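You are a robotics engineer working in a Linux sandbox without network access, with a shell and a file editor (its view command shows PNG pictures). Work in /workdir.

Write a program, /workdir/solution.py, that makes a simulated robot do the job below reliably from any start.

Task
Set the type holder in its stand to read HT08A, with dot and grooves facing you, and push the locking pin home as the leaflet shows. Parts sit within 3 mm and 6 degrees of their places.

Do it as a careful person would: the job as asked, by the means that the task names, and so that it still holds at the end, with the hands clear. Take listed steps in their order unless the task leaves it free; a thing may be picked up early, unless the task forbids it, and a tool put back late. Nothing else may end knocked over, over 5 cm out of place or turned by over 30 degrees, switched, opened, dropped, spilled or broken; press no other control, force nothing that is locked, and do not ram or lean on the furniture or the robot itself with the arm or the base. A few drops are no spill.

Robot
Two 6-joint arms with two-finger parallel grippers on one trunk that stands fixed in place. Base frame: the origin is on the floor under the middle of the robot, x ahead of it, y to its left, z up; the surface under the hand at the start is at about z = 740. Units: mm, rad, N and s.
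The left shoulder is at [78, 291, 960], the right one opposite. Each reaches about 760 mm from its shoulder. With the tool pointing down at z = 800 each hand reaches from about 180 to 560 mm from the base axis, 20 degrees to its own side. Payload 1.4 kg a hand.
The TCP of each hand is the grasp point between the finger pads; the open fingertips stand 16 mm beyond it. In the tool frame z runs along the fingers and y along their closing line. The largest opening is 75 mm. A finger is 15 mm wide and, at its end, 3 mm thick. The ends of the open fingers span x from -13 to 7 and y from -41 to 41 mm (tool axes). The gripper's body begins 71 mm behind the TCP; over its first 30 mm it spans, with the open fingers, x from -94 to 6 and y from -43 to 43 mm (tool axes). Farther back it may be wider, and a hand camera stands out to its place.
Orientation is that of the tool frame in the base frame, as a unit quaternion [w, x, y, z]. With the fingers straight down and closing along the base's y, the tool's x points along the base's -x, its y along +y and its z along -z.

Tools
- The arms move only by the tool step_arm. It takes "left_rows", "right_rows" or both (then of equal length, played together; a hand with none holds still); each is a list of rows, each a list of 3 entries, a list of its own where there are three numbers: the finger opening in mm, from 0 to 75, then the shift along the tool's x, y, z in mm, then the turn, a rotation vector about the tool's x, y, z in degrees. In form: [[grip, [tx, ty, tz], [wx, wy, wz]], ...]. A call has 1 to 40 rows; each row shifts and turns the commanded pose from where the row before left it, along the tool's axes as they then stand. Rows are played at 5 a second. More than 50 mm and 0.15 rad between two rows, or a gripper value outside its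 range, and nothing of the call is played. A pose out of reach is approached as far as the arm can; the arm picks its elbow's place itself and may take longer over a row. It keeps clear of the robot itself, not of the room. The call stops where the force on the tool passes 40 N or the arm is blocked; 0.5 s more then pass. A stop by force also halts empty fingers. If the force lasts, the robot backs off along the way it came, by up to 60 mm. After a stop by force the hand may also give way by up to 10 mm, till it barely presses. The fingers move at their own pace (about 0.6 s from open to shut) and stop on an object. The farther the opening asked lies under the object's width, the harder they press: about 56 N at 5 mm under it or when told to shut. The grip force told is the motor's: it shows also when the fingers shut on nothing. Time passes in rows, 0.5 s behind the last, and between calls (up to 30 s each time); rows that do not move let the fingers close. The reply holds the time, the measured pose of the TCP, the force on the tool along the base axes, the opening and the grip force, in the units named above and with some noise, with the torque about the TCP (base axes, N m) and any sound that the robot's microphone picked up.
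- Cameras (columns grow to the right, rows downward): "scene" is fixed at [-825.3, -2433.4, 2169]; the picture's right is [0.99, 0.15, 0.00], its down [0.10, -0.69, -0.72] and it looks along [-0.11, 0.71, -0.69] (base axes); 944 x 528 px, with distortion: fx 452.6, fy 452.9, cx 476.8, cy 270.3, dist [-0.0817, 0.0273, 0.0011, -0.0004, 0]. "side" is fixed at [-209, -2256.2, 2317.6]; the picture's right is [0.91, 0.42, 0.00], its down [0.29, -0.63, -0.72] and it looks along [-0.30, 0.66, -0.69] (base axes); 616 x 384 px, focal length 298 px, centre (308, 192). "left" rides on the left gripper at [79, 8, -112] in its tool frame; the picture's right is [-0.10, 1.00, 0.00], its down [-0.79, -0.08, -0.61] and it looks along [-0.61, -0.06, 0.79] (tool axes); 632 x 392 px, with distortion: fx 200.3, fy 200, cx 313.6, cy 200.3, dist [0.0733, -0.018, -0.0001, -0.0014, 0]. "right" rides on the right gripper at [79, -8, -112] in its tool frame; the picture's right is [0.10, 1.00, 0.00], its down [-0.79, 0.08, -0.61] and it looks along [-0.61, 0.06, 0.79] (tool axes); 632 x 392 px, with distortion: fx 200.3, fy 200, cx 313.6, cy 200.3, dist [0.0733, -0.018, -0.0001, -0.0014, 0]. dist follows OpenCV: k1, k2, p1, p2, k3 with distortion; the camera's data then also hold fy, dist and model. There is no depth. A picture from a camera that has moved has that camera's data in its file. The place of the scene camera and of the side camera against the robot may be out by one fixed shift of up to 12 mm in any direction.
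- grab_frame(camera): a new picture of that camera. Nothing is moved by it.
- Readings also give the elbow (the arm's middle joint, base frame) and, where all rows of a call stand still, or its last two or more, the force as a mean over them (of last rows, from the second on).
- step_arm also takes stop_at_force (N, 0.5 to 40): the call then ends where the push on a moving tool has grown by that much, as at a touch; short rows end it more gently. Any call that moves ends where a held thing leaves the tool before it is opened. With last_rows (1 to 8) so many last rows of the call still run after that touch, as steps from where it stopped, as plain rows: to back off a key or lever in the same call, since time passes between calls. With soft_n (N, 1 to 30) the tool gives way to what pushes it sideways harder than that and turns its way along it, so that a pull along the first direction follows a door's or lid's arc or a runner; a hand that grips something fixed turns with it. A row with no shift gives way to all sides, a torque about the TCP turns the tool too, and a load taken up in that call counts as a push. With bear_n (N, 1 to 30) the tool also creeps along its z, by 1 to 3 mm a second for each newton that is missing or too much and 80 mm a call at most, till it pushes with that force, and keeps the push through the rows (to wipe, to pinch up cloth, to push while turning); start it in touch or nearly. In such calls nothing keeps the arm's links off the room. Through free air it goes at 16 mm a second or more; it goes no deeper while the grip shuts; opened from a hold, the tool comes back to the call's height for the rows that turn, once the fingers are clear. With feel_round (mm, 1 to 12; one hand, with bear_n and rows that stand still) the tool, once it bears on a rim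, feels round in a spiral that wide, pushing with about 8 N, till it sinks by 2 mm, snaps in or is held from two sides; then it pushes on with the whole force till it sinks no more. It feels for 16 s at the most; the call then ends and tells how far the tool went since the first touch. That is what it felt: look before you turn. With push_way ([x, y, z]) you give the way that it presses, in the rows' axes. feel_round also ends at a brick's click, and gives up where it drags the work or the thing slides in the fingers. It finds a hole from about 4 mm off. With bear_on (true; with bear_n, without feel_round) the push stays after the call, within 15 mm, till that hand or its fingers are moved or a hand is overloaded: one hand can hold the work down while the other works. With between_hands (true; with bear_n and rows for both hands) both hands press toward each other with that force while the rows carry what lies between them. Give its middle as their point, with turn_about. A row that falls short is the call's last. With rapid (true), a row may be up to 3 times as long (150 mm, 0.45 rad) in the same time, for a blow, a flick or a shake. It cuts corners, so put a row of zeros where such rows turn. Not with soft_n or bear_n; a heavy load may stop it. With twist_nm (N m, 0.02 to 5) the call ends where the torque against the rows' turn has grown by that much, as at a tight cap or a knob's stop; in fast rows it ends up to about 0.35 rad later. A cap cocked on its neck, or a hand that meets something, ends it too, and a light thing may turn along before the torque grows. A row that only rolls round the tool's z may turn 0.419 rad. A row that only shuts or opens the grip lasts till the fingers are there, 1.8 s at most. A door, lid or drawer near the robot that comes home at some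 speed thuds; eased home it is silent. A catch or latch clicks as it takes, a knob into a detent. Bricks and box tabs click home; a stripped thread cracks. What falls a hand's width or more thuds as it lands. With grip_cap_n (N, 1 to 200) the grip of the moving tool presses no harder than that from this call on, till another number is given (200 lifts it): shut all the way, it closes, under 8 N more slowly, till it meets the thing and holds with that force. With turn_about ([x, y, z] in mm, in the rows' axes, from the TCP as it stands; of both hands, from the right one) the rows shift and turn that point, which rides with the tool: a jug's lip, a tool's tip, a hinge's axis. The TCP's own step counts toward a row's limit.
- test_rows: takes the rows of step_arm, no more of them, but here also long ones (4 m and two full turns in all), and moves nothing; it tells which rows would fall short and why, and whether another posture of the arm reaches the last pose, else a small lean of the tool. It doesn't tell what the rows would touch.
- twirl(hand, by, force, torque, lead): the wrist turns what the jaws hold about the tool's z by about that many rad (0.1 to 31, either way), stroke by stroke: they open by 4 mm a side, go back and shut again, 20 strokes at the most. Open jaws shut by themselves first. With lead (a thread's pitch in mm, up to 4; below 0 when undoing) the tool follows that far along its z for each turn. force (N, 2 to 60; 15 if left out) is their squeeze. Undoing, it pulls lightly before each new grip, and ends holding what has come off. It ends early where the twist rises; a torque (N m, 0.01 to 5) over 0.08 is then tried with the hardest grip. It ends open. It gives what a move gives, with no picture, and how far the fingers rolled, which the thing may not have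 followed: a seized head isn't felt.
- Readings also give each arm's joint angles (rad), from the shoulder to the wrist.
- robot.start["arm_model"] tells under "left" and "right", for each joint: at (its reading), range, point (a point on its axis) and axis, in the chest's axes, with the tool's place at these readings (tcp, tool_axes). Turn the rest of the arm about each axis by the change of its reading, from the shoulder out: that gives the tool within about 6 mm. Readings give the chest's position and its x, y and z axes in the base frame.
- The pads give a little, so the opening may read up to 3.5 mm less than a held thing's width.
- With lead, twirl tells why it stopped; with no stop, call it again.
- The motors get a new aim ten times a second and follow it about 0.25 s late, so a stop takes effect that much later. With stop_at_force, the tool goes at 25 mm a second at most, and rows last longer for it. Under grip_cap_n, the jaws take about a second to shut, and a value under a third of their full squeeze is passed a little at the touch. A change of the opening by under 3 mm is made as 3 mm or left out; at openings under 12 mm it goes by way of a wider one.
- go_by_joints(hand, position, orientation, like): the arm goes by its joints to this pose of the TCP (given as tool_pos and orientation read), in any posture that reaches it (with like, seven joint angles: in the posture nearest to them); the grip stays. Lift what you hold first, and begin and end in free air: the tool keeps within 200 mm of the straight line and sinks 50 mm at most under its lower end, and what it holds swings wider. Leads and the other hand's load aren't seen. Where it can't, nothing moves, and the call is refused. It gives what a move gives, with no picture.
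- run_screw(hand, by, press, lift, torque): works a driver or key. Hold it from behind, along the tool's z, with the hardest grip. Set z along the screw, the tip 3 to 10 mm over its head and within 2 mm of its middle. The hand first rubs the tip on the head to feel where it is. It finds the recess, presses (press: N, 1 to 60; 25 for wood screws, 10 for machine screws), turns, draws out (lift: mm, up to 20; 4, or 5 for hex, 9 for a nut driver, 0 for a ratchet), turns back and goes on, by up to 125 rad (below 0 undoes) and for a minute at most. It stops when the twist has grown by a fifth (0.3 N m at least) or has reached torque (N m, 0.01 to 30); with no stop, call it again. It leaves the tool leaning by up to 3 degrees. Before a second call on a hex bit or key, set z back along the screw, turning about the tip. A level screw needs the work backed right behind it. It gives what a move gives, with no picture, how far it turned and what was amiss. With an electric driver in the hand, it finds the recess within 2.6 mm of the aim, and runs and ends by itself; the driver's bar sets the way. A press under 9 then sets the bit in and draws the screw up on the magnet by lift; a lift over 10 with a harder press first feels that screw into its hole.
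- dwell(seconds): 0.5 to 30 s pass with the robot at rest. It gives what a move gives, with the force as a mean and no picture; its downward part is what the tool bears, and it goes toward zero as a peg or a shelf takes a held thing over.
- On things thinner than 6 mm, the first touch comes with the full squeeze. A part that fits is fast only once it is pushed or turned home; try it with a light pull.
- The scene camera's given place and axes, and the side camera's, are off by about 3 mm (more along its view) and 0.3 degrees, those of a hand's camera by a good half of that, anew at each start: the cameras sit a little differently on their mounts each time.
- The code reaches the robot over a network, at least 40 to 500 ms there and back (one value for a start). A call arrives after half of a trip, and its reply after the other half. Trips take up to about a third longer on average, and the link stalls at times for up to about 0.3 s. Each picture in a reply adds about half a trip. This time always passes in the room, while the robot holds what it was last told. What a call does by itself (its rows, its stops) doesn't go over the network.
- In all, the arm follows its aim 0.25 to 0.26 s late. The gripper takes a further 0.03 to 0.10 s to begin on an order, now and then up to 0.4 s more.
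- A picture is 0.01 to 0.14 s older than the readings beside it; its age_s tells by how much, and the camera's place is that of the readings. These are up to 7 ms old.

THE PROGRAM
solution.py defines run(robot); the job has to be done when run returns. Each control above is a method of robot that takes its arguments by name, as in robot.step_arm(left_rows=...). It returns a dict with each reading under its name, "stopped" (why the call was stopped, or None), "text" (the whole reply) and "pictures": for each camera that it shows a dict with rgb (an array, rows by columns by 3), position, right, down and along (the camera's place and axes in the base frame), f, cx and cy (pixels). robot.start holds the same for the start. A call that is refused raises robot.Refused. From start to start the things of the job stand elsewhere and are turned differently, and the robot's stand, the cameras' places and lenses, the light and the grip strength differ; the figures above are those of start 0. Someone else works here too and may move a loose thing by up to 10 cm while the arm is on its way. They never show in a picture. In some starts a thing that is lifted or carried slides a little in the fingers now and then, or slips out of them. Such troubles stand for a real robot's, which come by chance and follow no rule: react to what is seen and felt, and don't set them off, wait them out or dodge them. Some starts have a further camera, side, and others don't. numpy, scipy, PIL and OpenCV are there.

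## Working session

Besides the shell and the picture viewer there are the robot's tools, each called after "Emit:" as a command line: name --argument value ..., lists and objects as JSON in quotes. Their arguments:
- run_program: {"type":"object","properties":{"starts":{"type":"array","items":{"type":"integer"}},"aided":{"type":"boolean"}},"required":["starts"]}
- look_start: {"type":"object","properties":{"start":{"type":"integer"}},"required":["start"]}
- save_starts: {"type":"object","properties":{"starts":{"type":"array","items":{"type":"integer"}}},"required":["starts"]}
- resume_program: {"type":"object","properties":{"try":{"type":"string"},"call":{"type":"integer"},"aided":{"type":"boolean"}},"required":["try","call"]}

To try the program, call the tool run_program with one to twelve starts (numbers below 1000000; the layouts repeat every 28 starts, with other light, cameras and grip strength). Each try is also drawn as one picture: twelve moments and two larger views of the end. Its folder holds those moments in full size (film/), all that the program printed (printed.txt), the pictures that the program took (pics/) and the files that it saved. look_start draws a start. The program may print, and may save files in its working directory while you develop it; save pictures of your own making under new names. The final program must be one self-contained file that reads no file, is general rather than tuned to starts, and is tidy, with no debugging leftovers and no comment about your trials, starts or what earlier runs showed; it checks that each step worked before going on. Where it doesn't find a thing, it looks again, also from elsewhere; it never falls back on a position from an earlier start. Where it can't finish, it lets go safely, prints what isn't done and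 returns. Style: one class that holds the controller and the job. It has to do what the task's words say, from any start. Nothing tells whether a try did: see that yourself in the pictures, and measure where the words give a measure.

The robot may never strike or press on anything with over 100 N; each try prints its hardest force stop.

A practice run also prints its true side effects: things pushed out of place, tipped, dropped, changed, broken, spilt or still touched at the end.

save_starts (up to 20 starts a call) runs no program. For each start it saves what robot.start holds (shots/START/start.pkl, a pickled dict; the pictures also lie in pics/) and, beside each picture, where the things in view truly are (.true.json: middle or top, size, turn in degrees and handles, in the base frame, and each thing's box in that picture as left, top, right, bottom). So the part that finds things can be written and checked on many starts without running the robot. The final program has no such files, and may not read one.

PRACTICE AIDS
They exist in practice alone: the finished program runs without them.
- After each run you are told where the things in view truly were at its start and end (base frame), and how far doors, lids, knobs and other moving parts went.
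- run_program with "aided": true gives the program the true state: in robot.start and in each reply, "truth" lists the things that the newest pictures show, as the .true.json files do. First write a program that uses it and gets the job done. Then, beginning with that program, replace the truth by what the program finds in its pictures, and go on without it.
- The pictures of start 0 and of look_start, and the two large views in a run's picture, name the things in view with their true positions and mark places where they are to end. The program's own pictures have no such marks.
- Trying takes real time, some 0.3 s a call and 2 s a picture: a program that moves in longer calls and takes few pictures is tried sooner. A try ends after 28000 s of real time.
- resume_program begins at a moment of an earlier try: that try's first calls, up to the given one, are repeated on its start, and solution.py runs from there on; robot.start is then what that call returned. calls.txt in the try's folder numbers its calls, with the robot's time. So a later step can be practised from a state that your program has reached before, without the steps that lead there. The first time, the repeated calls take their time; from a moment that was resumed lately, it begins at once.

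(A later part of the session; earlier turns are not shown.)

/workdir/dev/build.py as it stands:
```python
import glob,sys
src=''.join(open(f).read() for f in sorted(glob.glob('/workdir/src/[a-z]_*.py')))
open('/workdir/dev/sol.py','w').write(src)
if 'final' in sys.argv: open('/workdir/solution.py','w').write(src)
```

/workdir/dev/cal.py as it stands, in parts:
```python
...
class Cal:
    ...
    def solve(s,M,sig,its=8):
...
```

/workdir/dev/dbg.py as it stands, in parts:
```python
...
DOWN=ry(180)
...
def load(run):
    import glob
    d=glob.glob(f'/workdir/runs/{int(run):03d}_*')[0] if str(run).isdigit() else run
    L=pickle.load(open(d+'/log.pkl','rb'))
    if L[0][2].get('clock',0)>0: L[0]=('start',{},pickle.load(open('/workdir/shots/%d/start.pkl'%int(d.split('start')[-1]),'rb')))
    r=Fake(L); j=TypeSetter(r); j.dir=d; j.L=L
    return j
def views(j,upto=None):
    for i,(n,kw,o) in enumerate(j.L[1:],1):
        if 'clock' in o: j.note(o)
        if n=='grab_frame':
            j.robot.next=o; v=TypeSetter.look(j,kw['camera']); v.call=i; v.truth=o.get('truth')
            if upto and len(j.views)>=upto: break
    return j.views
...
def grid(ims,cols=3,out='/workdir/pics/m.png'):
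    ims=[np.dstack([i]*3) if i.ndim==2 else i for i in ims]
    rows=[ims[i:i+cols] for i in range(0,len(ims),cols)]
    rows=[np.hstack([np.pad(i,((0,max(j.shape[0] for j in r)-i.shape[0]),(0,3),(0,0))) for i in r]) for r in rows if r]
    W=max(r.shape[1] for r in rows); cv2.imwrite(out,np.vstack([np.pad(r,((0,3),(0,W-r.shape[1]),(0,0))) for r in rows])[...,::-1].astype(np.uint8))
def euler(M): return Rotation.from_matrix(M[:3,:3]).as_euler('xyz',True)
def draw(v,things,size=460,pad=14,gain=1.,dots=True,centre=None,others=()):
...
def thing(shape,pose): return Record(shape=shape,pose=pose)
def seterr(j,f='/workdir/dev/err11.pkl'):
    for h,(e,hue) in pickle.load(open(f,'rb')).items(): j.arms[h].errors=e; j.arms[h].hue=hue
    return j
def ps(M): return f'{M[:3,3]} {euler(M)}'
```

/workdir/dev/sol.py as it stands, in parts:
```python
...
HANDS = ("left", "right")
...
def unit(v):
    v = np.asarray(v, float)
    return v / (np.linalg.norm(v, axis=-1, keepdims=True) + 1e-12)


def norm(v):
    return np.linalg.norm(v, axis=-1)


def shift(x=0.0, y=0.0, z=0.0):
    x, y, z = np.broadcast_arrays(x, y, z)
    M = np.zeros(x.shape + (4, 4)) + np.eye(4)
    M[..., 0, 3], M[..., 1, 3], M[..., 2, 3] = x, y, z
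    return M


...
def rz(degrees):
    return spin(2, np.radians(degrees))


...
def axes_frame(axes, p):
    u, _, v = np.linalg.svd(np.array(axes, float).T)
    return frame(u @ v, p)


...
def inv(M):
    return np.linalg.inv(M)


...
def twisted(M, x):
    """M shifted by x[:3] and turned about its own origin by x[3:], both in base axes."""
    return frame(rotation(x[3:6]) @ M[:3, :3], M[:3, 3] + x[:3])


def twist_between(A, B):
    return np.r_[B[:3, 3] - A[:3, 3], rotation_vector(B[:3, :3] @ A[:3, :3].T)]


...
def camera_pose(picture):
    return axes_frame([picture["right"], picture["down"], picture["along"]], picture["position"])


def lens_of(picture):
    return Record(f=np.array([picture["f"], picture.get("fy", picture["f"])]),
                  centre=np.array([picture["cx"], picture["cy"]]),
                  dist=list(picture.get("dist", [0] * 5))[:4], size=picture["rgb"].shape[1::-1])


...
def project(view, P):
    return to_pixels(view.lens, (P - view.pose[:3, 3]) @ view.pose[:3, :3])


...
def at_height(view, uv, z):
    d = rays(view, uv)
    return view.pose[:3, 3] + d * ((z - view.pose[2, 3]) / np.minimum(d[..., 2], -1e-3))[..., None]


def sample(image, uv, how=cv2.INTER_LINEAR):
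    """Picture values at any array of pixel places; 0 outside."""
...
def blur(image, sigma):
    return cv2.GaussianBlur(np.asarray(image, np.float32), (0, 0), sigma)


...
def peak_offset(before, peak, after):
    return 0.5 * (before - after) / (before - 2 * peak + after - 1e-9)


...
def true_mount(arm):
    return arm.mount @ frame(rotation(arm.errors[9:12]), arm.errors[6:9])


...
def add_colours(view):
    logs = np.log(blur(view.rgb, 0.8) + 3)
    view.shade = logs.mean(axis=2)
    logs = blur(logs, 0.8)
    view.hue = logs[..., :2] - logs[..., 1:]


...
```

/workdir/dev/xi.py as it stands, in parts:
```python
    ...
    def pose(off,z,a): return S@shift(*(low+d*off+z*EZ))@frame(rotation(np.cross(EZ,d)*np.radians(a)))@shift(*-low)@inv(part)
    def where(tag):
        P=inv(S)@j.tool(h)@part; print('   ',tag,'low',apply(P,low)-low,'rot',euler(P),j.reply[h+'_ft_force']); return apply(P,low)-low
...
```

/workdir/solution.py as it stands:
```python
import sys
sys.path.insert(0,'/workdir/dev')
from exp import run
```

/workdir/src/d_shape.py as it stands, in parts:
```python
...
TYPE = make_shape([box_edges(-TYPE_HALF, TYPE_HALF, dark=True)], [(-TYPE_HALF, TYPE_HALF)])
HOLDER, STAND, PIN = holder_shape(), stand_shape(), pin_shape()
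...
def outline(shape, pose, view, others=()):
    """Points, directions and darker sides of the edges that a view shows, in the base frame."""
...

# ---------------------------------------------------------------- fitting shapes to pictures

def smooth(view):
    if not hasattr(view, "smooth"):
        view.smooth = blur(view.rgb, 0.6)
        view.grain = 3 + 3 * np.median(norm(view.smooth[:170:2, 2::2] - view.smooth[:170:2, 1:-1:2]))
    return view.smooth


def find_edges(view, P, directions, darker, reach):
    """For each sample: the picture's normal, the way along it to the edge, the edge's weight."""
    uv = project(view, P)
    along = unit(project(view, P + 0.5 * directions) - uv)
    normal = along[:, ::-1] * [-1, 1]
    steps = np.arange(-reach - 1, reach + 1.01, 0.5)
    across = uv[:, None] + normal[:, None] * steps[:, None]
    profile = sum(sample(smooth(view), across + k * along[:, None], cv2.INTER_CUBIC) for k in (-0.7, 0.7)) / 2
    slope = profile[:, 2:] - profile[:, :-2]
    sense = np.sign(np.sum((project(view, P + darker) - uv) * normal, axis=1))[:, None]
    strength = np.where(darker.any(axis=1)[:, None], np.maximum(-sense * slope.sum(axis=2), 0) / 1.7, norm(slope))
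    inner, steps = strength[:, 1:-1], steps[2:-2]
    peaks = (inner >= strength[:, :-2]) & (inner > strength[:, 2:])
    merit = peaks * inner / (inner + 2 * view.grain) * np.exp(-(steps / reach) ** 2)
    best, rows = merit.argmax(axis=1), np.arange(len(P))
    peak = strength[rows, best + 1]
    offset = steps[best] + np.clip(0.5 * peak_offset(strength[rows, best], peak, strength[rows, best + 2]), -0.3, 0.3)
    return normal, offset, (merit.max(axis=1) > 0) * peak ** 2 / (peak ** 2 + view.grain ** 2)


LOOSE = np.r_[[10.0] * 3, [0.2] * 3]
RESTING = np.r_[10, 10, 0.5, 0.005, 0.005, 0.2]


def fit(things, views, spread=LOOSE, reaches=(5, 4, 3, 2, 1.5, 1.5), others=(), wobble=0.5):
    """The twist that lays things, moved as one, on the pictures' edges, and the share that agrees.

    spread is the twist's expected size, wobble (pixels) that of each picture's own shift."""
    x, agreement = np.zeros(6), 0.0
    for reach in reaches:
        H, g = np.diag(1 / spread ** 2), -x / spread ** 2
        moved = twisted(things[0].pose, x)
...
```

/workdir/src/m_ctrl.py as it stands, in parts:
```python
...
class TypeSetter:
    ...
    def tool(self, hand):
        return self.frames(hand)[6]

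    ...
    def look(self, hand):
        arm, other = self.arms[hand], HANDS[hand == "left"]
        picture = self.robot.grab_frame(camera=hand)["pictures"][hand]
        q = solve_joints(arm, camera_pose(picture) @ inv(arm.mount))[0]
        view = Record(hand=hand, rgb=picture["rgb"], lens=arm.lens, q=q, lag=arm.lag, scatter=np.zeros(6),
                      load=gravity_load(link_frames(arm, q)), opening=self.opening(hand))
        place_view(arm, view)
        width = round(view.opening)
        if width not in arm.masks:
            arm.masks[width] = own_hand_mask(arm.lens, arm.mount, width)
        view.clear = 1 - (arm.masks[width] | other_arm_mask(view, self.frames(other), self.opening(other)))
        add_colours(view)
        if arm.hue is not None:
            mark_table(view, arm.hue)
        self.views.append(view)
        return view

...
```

View /workdir/pics/m.png

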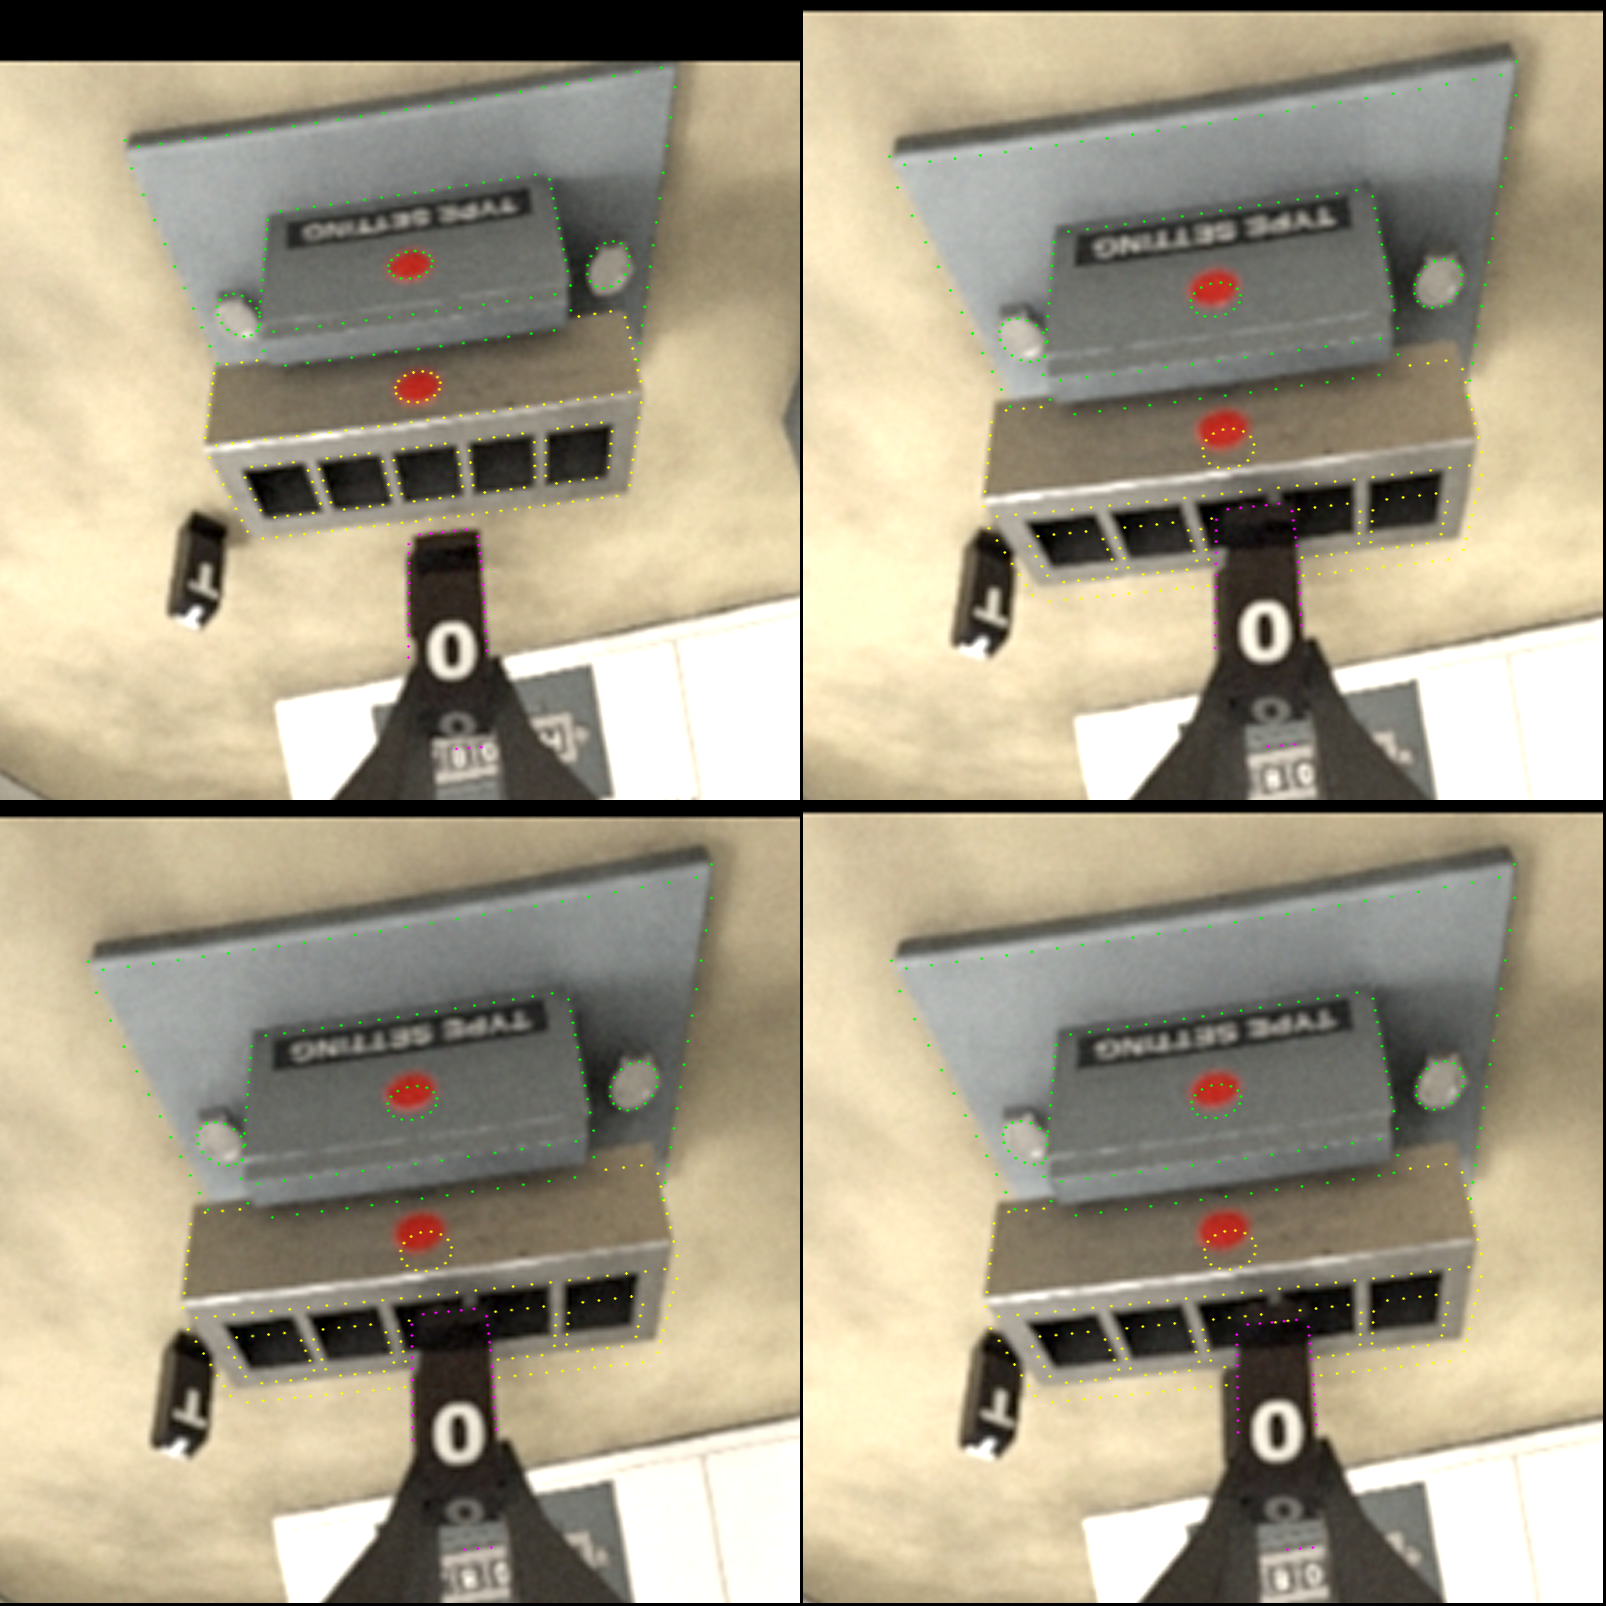

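```bash
cd /workdir; python3 - <<'E'
s=open('src/d_shape.py').read()
i=s.index("# ---------------------------------------------------------------- fitting shapes")
s=s[:i]+'''# ---------------------------------------------------------------- fitting shapes to pictures

def add_edges(view):
    """The picture's grain, and its edge directions as doubled angles, sharp and blurred."""
    view.smooth = blur(view.rgb, 0.6)
    view.grain = 3 + 3 * np.median(norm(view.smooth[:170:2, 2::2] - view.smooth[:170:2, 1:-1:2]))
    dv, du = np.gradient(view.smooth, axis=(0, 1))
    uu, vv, uv = (np.sum(a * b, axis=2) for a, b in ((du, du), (dv, dv), (du, dv)))
    power = uu + vv
    field = np.dstack([vv - uu, -2 * uv]) / (np.maximum(power, 2 * blur(power, 1.5)) + view.grain ** 2)[..., None]
    field = (field * view.clear[..., None]).astype(np.float32)
    view.fields = [field, blur(field, 1.5)]


def doubled(along):
    along = unit(along)
    return np.stack([along[..., 0] ** 2 - along[..., 1] ** 2, 2 * along[..., 0] * along[..., 1]], axis=-1)


def outlines(things, view, others=()):
    parts = [outline(t.shape, t.pose, view, [o for o in (*things, *others) if o is not t]) for t in things]
    return [np.vstack(column) for column in zip(*parts)]


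def lattice(*ranges):
    return np.stack(np.meshgrid(*ranges, indexing="ij"), axis=-1).reshape(-1, len(ranges))


def best_offset(things, views, offsets, others=()):
    """The offset that lays the things' edges best on those of the pictures."""
    total = np.zeros(len(offsets))
    for view in views:
        P, directions, _ = outlines(things, view, others)
        if len(P):
            along = doubled(project(view, P + 0.5 * directions) - project(view, P))
            total += np.sum(sample(view.fields[0], project(view, P + offsets[:, None])) * along, axis=(1, 2))
    return offsets[np.argmax(total * (1 - 0.15 * (norm(offsets) / norm(offsets).max()) ** 2))]


def across_view(view, point, reach, step=0.7):
    """Offsets of a point at right angles to the line of sight."""
    sight = unit(point - view.pose[:3, 3])
    u = unit(np.cross(sight, view.pose[:3, 0]))
    steps = np.arange(-round(reach / step), round(reach / step) + 1) * step
    return lattice(steps, steps) @ np.array([u, np.cross(sight, u)])


def find_edges(view, P, directions, darker, reach):
    """For each sample: the picture's normal, the way along it to the edge, the edge's weight."""
    uv = project(view, P)
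    along = unit(project(view, P + 0.5 * directions) - uv)
    normal = along[:, ::-1] * [-1, 1]
    steps = np.arange(-reach - 1, reach + 1.01, 0.5)
    across = uv[:, None] + normal[:, None] * steps[:, None]
    profile = sum(sample(view.smooth, across + k * along[:, None], cv2.INTER_CUBIC) for k in (-0.7, 0.7)) / 2
    slope = profile[:, 2:] - profile[:, :-2]
    sense = np.sign(np.sum((project(view, P + darker) - uv) * normal, axis=1))[:, None]
    strength = np.where(darker.any(axis=1)[:, None], np.maximum(-sense * slope.sum(axis=2), 0) / 1.7, norm(slope))
    inner, steps = strength[:, 1:-1], steps[2:-2]
    peaks = (inner >= strength[:, :-2]) & (inner > strength[:, 2:])
    merit = peaks * inner / (inner + 2 * view.grain) * np.exp(-(steps / reach) ** 2)
    best, rows = merit.argmax(axis=1), np.arange(len(P))
    peak = strength[rows, best + 1]
    offset = steps[best] + np.clip(0.5 * peak_offset(strength[rows, best], peak, strength[rows, best + 2]), -0.3, 0.3)
    return normal, offset, (merit.max(axis=1) > 0) * peak ** 2 / (peak ** 2 + view.grain ** 2)


def spread(move, degrees, axes=np.eye(4)):
    """The information matrix of a pose known within so many mm and degrees along some axes."""
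    R = np.kron(np.eye(2), axes[:3, :3])
    return R @ np.diag(1 / np.r_[np.ones(3) * move, np.ones(3) * np.radians(degrees)] ** 2) @ R.T


LOOSE, RESTING = spread(10, 12), spread((10, 10, 0.5), (0.3, 0.3, 12))


def fit(things, views, prior=LOOSE, start=(0, 0, 0), reaches=(4, 3, 2, 2, 1.5, 1.5), others=(), wobble=0.5):
    """The twist that lays things, moved as one, on the pictures' edges, and the share that agrees.

    wobble is the expected shift (pixels) of each picture as a whole."""
    x, agreement = np.r_[start, 0.0, 0.0, 0.0], 0.0
    for reach in reaches:
        H, g = prior, -prior @ x
        moved = twisted(things[0].pose, x)
        placed = [Record(shape=t.shape, pose=moved @ inv(things[0].pose) @ t.pose) for t in things]
        agreeing, total = 0.0, 10.0
        for view in views:
            P, directions, darker = outlines(placed, view, others)
            if len(P) < 6:
                continue
            normal, offset, weight = find_edges(view, P, directions, darker, reach)
            agreeing, total = agreeing + np.sum(weight * np.exp(-offset ** 2)), total + len(P)
            uv = project(view, P)
            slope = np.stack([np.sum((project(view, P + 0.5 * d) - uv) * normal, axis=1) * 2 for d in np.eye(3)], 1)
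            J = np.c_[slope, np.cross(P - moved[:3, 3], slope), normal]
            weight = weight / (1 + (offset / (0.3 * reach)) ** 2) / 0.6 ** 2
            A, b = J.T @ (weight[:, None] * J), J.T @ (weight * offset)
            own = A[:6, 6:] @ np.linalg.inv(A[6:, 6:] + np.eye(2) / wobble ** 2)
            H, g = H + A[:6, :6] - own @ A[6:, :6], g + b[:6] - own @ b[6:]
        x, agreement = x + np.linalg.solve(H, g), agreeing / total
    return x, agreement


def refit(thing, views, prior=LOOSE, offsets=None, others=(), **options):
    start = (0, 0, 0) if offsets is None else best_offset([thing], views, offsets, others)
    x, thing.agreement = fit([thing], views, prior, start, others=others, **options)
    thing.pose = twisted(thing.pose, x)
    return thing


def anchor(view, things, others=()):
    """Corrects a view's place by things whose places are known; gives the share that agrees."""
    start = best_offset(things, [view], across_view(view, things[0].pose[:3, 3], 8), others)
    x, agreement = fit(things, [view], spread(2, 0.4), start, (2, 2, 1.5, 1.5), others, wobble=0.01)
    view.pose = things[0].pose @ inv(twisted(things[0].pose, x)) @ view.pose
    return agreement
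'''
open('src/d_shape.py','w').write(s)
s=open('src/m_ctrl.py').read()
s=s.replace("        add_colours(view)\n","        add_colours(view)\n        add_edges(view)\n")
open('src/m_ctrl.py','w').write(s)
E
cd dev; cat > tmp1.py <<'E'
from dbg import *
j=seterr(load(16)); V=views(j)
st=thing(STAND,shift(465.45,99.65,740)@rz(-90.1)); ims=[]
for v in V[2:6]:
    H=thing(HOLDER,st.pose@shift(0,0,76)); t=time.time()
    p=v.pose.copy(); a=anchor(v,[st,H]); print('anchor',a,twist_between(p,v.pose),time.time()-t)
    v.tool=v.pose@inv(true_mount(j.arms['left']))
    refit(H,[v],spread((1,1,3),(.5,.5,2)),wobble=.01,reaches=(2,1.5,1.5)); print(ps(inv(st.pose)@H.pose),H.agreement)
    T=thing(TYPE,v.tool@np.array([[0,-.9,-.43,20.37],[-1,0,0,0],[0,.43,-.9,33.2],[0,0,0,1]])@shift(0,0,21.5))
    T.pose=axes_frame(T.pose[:3,:3].T,T.pose[:3,3])
    refit(T,[v],spread((3,1,3),(1,3,1),v.tool),across_view(v,T.pose[:3,3],5),wobble=.01); print('   ',ps(inv(v.tool)@T.pose),T.agreement)
    ims.append(draw(v,[st,H,T],600,gain=1.5))
grid(ims,2)
E
python3 build.py; python3 tmp1.py
```

```text
anchor 0.6758603573257338 [ 2.1   0.07  1.42 -0.01  0.01 -0.01] 0.030267000198364258
[ 0.05  0.01 75.87] [ 0.26 -0.11  0.15] 0.6772794316855031
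    [13.22 -0.64 12.39] [155.97  -0.65 -90.34] 0.6179941284481952
anchor 0.6434891278890245 [ 2.05  0.46  3.64 -0.01  0.   -0.01] 0.022823095321655273
[ 0.05  0.04 75.86] [ 0.25 -0.13  0.09] 0.6307603983978046
    [ 9.41 -0.25 12.72] [153.78   0.33 -89.79] 0.4696163276290318
anchor 0.6390945402762358 [ 1.96  0.65  3.7  -0.01  0.   -0.01] 0.02196812629699707
[ 0.05  0.02 75.83] [ 0.29 -0.13  0.09] 0.6297751914545137
    [11.29 -0.81  9.98] [156.47  -1.28 -90.3 ] 0.4704313462834251
anchor 0.6085682110168654 [ 0.64  0.26  2.84 -0.01 -0.   -0.01] 0.018845081329345703
[ 0.06 -0.09 75.74] [ 0.18 -0.11  0.08] 0.6088168314055427
    [ 9.67 -0.29 12.11] [153.59   0.17 -89.71] 0.5130930014649069
```

View /workdir/pics/m.png

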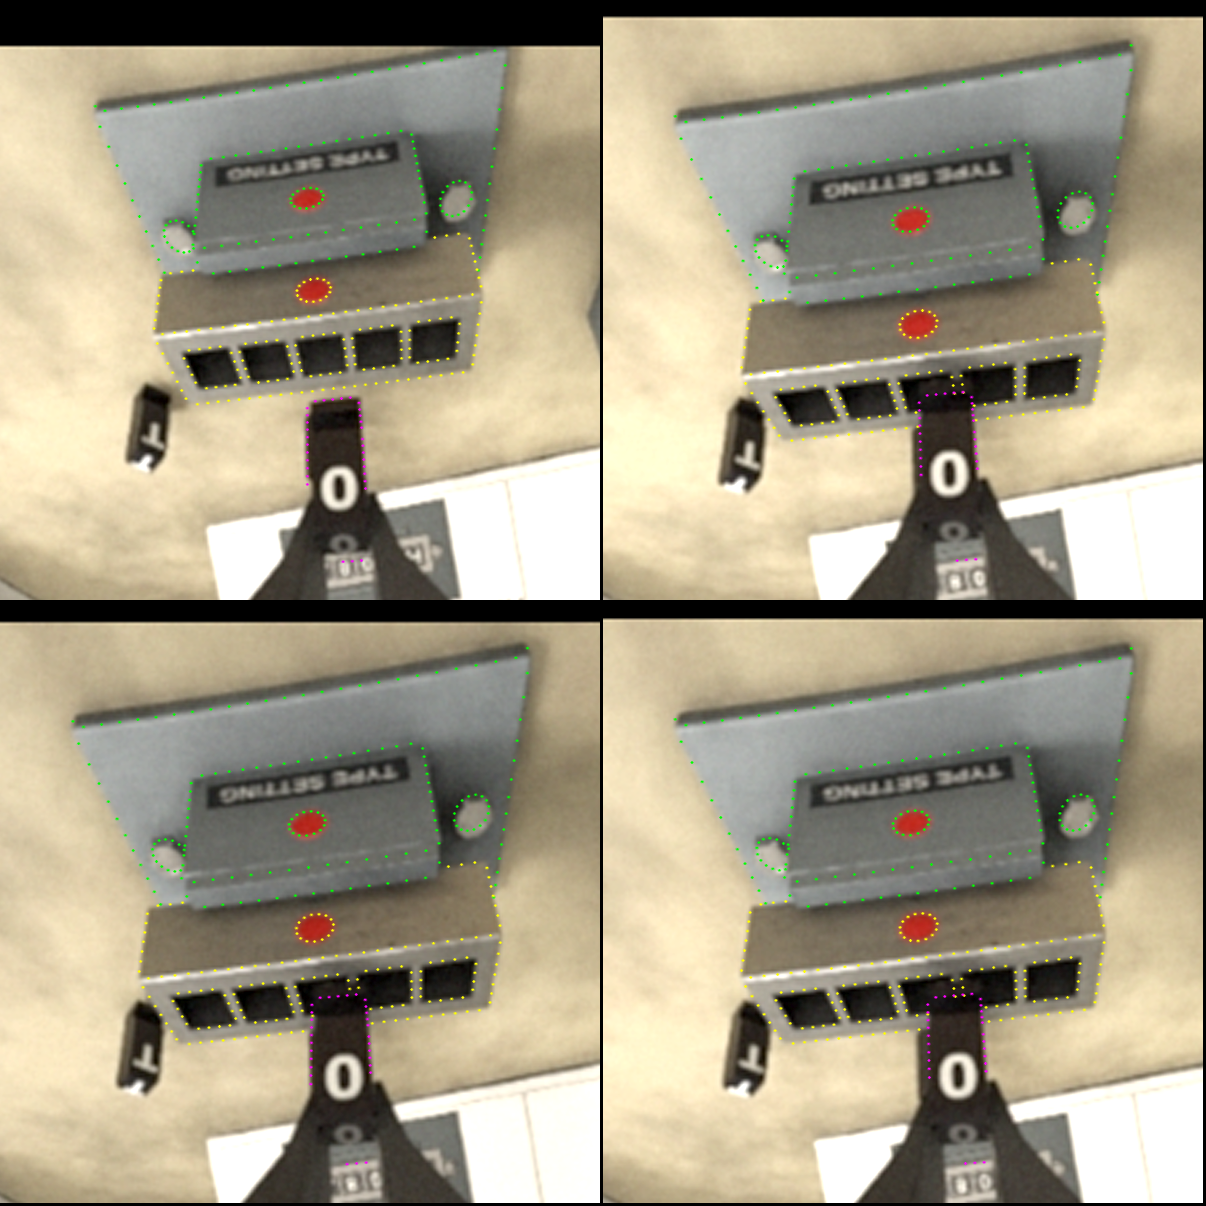

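```bash
cd /workdir/dev; cat > tmp2.py <<'E'
from dbg import *
j=seterr(load(10)); V=views(j); print(len(V))
for i,v in enumerate(V): print(i,v.hand,v.tool[:3,3].round(),euler(v.tool@inv(DOWN)).round())
for h in HANDS: print(np.degrees(j.arms[h].limits).T, j.arms[h].links)
grid([cv2.resize(v.rgb,None,fx=.62,fy=.62,interpolation=cv2.INTER_AREA) for v in V[::2]][:24],4)
E
python3 tmp2.py
```

```text
48
0 left [313.   8. 887.] [-16. -36.   3.]
1 left [397. 160. 908.] [-10. -27. -42.]
2 left [443.  95. 949.] [ 12.   1. -75.]
3 left [261. 167. 891.] [  7. -28. -89.]
4 left [325.  42. 869.] [  8.  15. -58.]
5 left [338. 180. 893.] [18. 10. 87.]
6 left [317. 250. 851.] [-4.  6. 52.]
7 left [348. 180. 890.] [  -7.  -18. -100.]
8 left [370. 148. 899.] [-5.  9. 52.]
9 left [332.  89. 896.] [ 12. -31.  23.]
10 left [421.  74. 851.] [-13.  -5. -80.]
11 left [467. 154. 848.] [  3. -22.  33.]
12 left [518. 100. 853.] [ 15. -15. -57.]
13 left [498.  65. 851.] [  2.  -3. -75.]
14 left [485. 104. 836.] [  0. -16. -71.]
15 left [529. 109. 848.] [-14. -18.  75.]
16 left [499.  68. 845.] [ -3. -20.  22.]
17 left [482. 143. 851.] [ 23. -25.  17.]
18 left [439.  77. 840.] [   1.   -9. -106.]
19 left [503. 129. 853.] [ -5. -28. -25.]
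20 left [497. 125. 855.] [-21. -35.  77.]
21 left [541.  90. 852.] [-23. -23.  59.]
22 left [226.  81. 864.] [-17. -29. -12.]
23 left [217.  61. 868.] [-13. -15. -45.]
24 left [331. 111. 854.] [ 23.   3. -45.]
25 left [253. 116. 850.] [-16. -37. -17.]
26 left [276. 136. 842.] [  4. -29. -51.]
27 left [298.  82. 853.] [-10.  -7. -94.]
28 left [335.  88. 837.] [ 1. -9. 49.]
29 left [219.  91. 851.] [ -8. -34. -42.]
30 left [242. 197. 874.] [  9. -31.  19.]
31 left [274. 144. 861.] [10. -6. 17.]
32 left [261.  93. 862.] [ 25. -27. -18.]
33 left [282. 184. 848.] [-12.   7.  39.]
34 left [267. 113. 858.] [ -23.  -16. -107.]
35 left [227.  77. 852.] [-16. -37.  12.]
36 left [406. 289. 840.] [ 24. -27.  71.]
37 right [325. -82. 928.] [ 13. -17.  98.]
38 right [422. -15. 928.] [  5.   8. -41.]
39 right [378. -60. 911.] [ -8.  -6. -51.]
40 right [302.   6. 850.] [  5. -38. -22.]
41 right [441.  24. 910.] [ 21.  12. -24.]
42 right [279. -70. 862.] [ 16.   9. -57.]
43 right [ 389. -167.  851.] [ 16. -24.  35.]
44 right [ 380. -111.  881.] [-21. -17. 122.]
45 right [ 383. -101.  934.] [-11. -33.  53.]
46 right [ 431. -134.  851.] [ 19. -25.  14.]
47 right [ 315. -151.  823.] [-18. -36.  39.]
[[-173.    -88.    -11.76  -74.24  -88.   -118.  ]
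 [ 148.    118.    161.24  101.76   88.    118.  ]] [[ 60.   300.   960.  ]
 [ 20.04   0.     0.  ]
 [  0.     0.   263.96]
 [  0.     0.   252.27]
 [  0.     0.    73.93]
 [  0.     0.     0.  ]
 [ 44.02   0.08 166.3 ]]
[[-148.    -88.    -11.76  -74.24  -88.   -118.  ]
 [ 173.    118.    161.24  101.77   88.    118.  ]] [[  60.   -300.    960.  ]
 [  20.01    0.      0.  ]
 [   0.      0.    264.01]
 [   0.      0.    252.26]
 [   0.      0.     73.98]
 [   0.      0.      0.  ]
 [  44.01    0.03  166.35]]
```

View /workdir/pics/m.png

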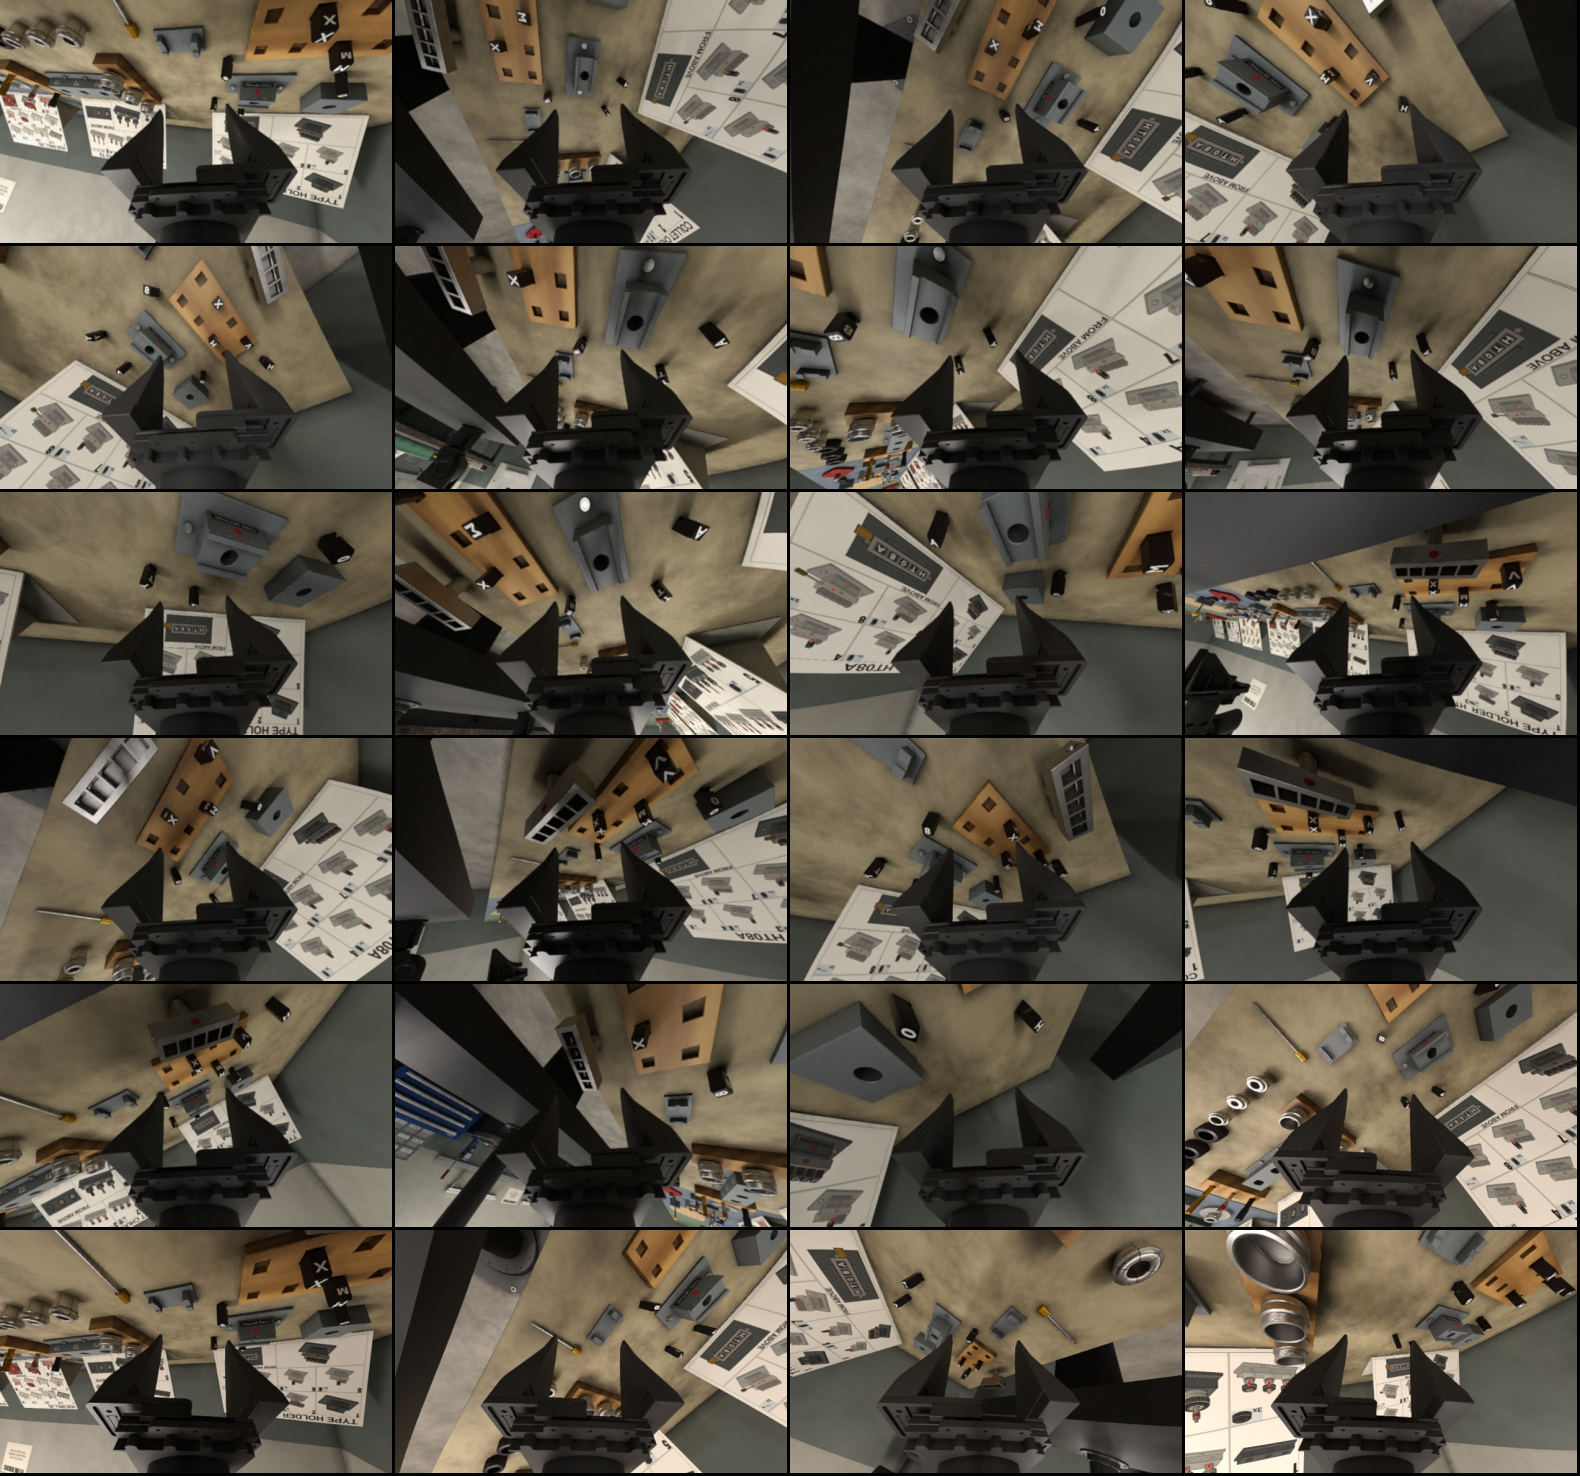

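```bash
cd /workdir/dev; cat > tmp2.py <<'E'
from dbg import *
ims=[]
for s in (0,2,7,16):
    d=pickle.load(open(f'/workdir/shots/{s}/start.pkl','rb')); p=d['pictures']['scene']
    v=Record(lens=lens_of(p),pose=camera_pose(p)); c=project(v,np.array([[200,150,900.]]))[0]
    k=5; h=70; W=np.array([[k,0,k*(h-c[0])],[0,k,k*(h*.8-c[1])]]); im=cv2.warpAffine(p['rgb'],W,(2*h*k,int(1.6*h*k)),flags=cv2.INTER_CUBIC)
    ims.append((255*(im/255.)**.7).astype(np.uint8)); print(v.pose[:3,3])
grid(ims,2)
E
python3 tmp2.py
```

```text
[ -825.3 -2433.4  2169. ]
[  27.2    7.6 1480.2]
[-1428.3 -3368.5  1551.9]
[   -0.3 -2267.   2214.8]
```

View /workdir/pics/m.png

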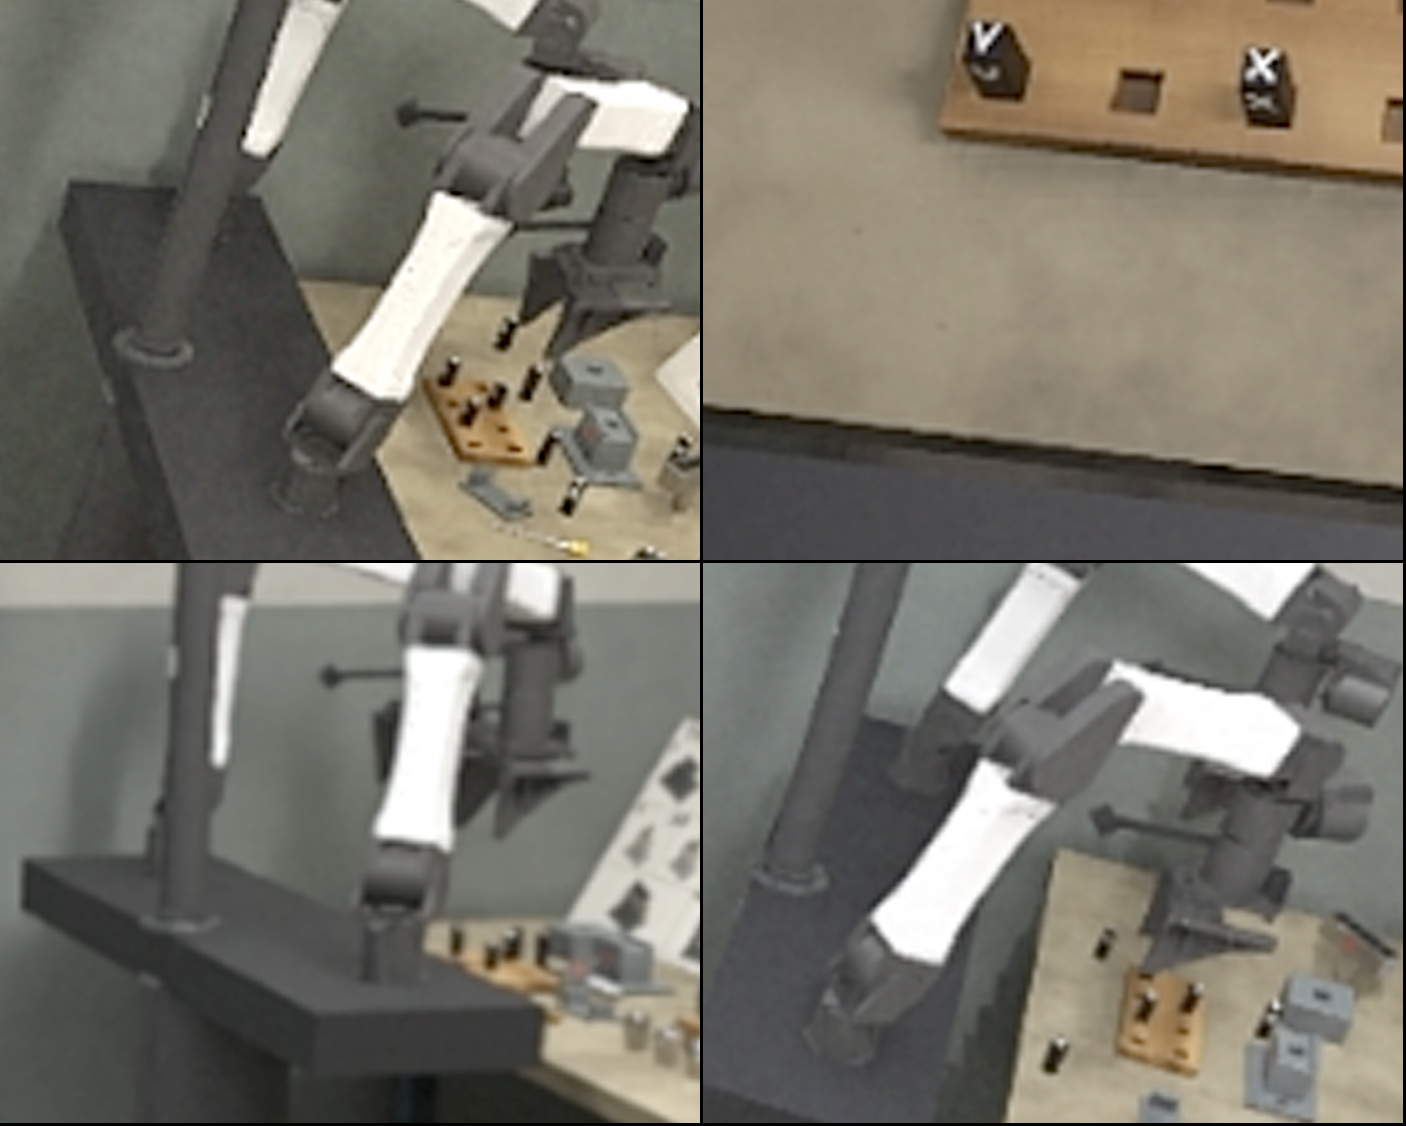

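```bash
cd /workdir/dev; cat > tmp2.py <<'E'
from dbg import *
def cam(s):
    d=pickle.load(open(f'/workdir/shots/{s}/start.pkl','rb')); p=d['pictures']['scene']
    v=Record(lens=lens_of(p),pose=camera_pose(p)); c=project(v,np.array([[200,150,900.]]))[0]
    return v,lambda uv:(np.array(uv,float)-[350,280])/5+c
v,f=cam(2)
for z in (885,893,900): print(z,at_height(v,f([[0,433],[697,522]]),z))
print('table edge',at_height(v,f([[0,405],[697,484]]),740))
v,f=cam(0); print(at_height(v,f([[70,183],[260,196],[420,555],[152,350],[305,495]]),893))
v,f=cam(16); print(at_height(v,f([[270,375],[235,555]]),893), at_height(v,f([[355,287],[690,355]]),740))
v,f=cam(7); print(at_height(v,f([[315,452],[540,443],[22,297]]),893))
for s in range(28):
    d=pickle.load(open(f'/workdir/shots/{s}/start.pkl','rb')); print(s,np.round(d['pictures']['scene']['position']),end='; ')
E
python3 tmp2.py; python3 - <<'E'
import json,glob
f=sorted(glob.glob('/workdir/shots/2/**/*.true.json',recursive=True)); print(f)
print(json.dumps(json.load(open(f[0])))[:1500])
E
```

```text
885 [[154.1  235.84 885.  ]
 [152.12  53.98 885.  ]]
893 [[152.39 232.77 893.  ]
 [150.44  53.36 893.  ]]
900 [[150.9  230.09 900.  ]
 [148.97  52.81 900.  ]]
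table edge [[193.83 293.92 740.  ]
 [194.25  66.82 740.  ]]
[[ -97.62  361.63  893.  ]
 [ 141.76  372.7   893.  ]
 [ 140.64 -421.95  893.  ]
 [ -65.3   -52.57  893.  ]
 [  45.62 -329.77  893.  ]]
[[ 141.26  -85.11  893.  ]
 [ 148.55 -420.11  893.  ]] [[231.74 429.77 740.  ]
 [623.43 483.41 740.  ]]
[[-193.   -648.96  893.  ]
 [  26.7  -646.04  893.  ]
 [-197.6   136.62  893.  ]]
0 [ -825. -2433.  2169.]; 1 [-1028. -2447.  2150.]; 2 [  27.    8. 1480.]; 3 [ -875. -2568.  1966.]; 4 [  19.   21. 1475.]; 5 [-1209. -3058.  1728.]; 6 [ 776. -354. 2306.]; 7 [-1428. -3368.  1552.]; 8 [  591. -1968.  2166.]; 9 [-1146. -3491.  1506.]; 10 [ -891. -2547.  2123.]; 11 [-1623. -3093.  2312.]; 12 [ -714. -2885.  1343.]; 13 [ -291. -2761.  1652.]; 14 [  362. -2184.  2017.]; 15 [ -582. -2907.  1243.]; 16 [   -0. -2267.  2215.]; 17 [ 910.  134. 2008.]; 18 [ -522. -2671.  1481.]; 19 [  -53. -2372.  2220.]; 20 [  304. -3323.  1777.]; 21 [  433. -2090.  2085.]; 22 [ 964.  125. 2096.]; 23 [ -627. -2713.  1627.]; 24 [  418. -2123.  2222.]; 25 [ -469. -2455.  2110.]; 26 [  399. -1965.  2163.]; 27 [ -845. -2625.  1957.]; ['/workdir/shots/2/pics/000_left.true.json', '/workdir/shots/2/pics/000_right.true.json', '/workdir/shots/2/pics/000_scene.true.json', '/workdir/shots/2/pics/000_side.true.json']
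{"time_s": 0.0, "things": [{"name": "type holder", "centre": [479.0, 191.0, 773.0], "size": [94.0, 27.0, 67.0], "yaw": 12.0, "tilt": 0, "foot_top_z": [740.0, 807.0], "box": [282, 165, 311, 211]}, {"name": "figure eight type", "centre": [427.0, 322.0, 761.0], "size": [14.0, 14.0, 43.0], "yaw": 86.0, "tilt": 0, "foot_top_z": [740.0, 783.0], "box": [357, 145, 370, 161]}, {"name": "letter a type", "centre": [579.0, 93.0, 761.0], "size": [14.0, 14.0, 43.0], "yaw": -157.0, "tilt": 0, "foot_top_z": [740.0, 783.0], "box": [264, 208, 269, 225]}, {"name": "letter h type", "centre": [412.0, -34.0, 761.0], "size": [14.0, 14.0, 43.0], "yaw": -109.0, "tilt": 0, "foot_top_z": [740.0, 783.0], "box": [163, 149, 184, 169]}, {"name": "figure zero type", "centre": [345.0, 25.0, 761.0], "size": [14.0, 14.0, 43.0], "yaw": -19.0, "tilt": 0, "foot_top_z": [740.0, 783.0], "box": [177, 111, 199, 130]}, {"name": "letter t type", "centre": [476.0, 355.0, 761.0], "size": [14.0, 14.0, 43.0], "yaw": -162.0, "tilt": 0, "foot_top_z": [740.0, 783.0], "box": [371, 164, 384, 182]}, {"name": "locking pin", "centre": [542.0, -121.0, 745.0], "size": [108.0, 14.0, 14.0], "yaw": 169.0, "tilt": 15, "foot_top_z": [733.0, 756.0], "box": [156, 188, 178, 222]}, {"name": "knurled nut", "centre": [320.0, -425.0, 752.0], "size": [50.0, 50.0, 24.0], "yaw": -90.0, "tilt": 0, "foot_top_z": [740.0, 764.0]}, {"name": "large collet", "centre": [315.0, -345.0, 760.0], "size": [32.0, 32.0, 40.0], "yaw": -90.0, "tilt": 0, "foot_top_
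```

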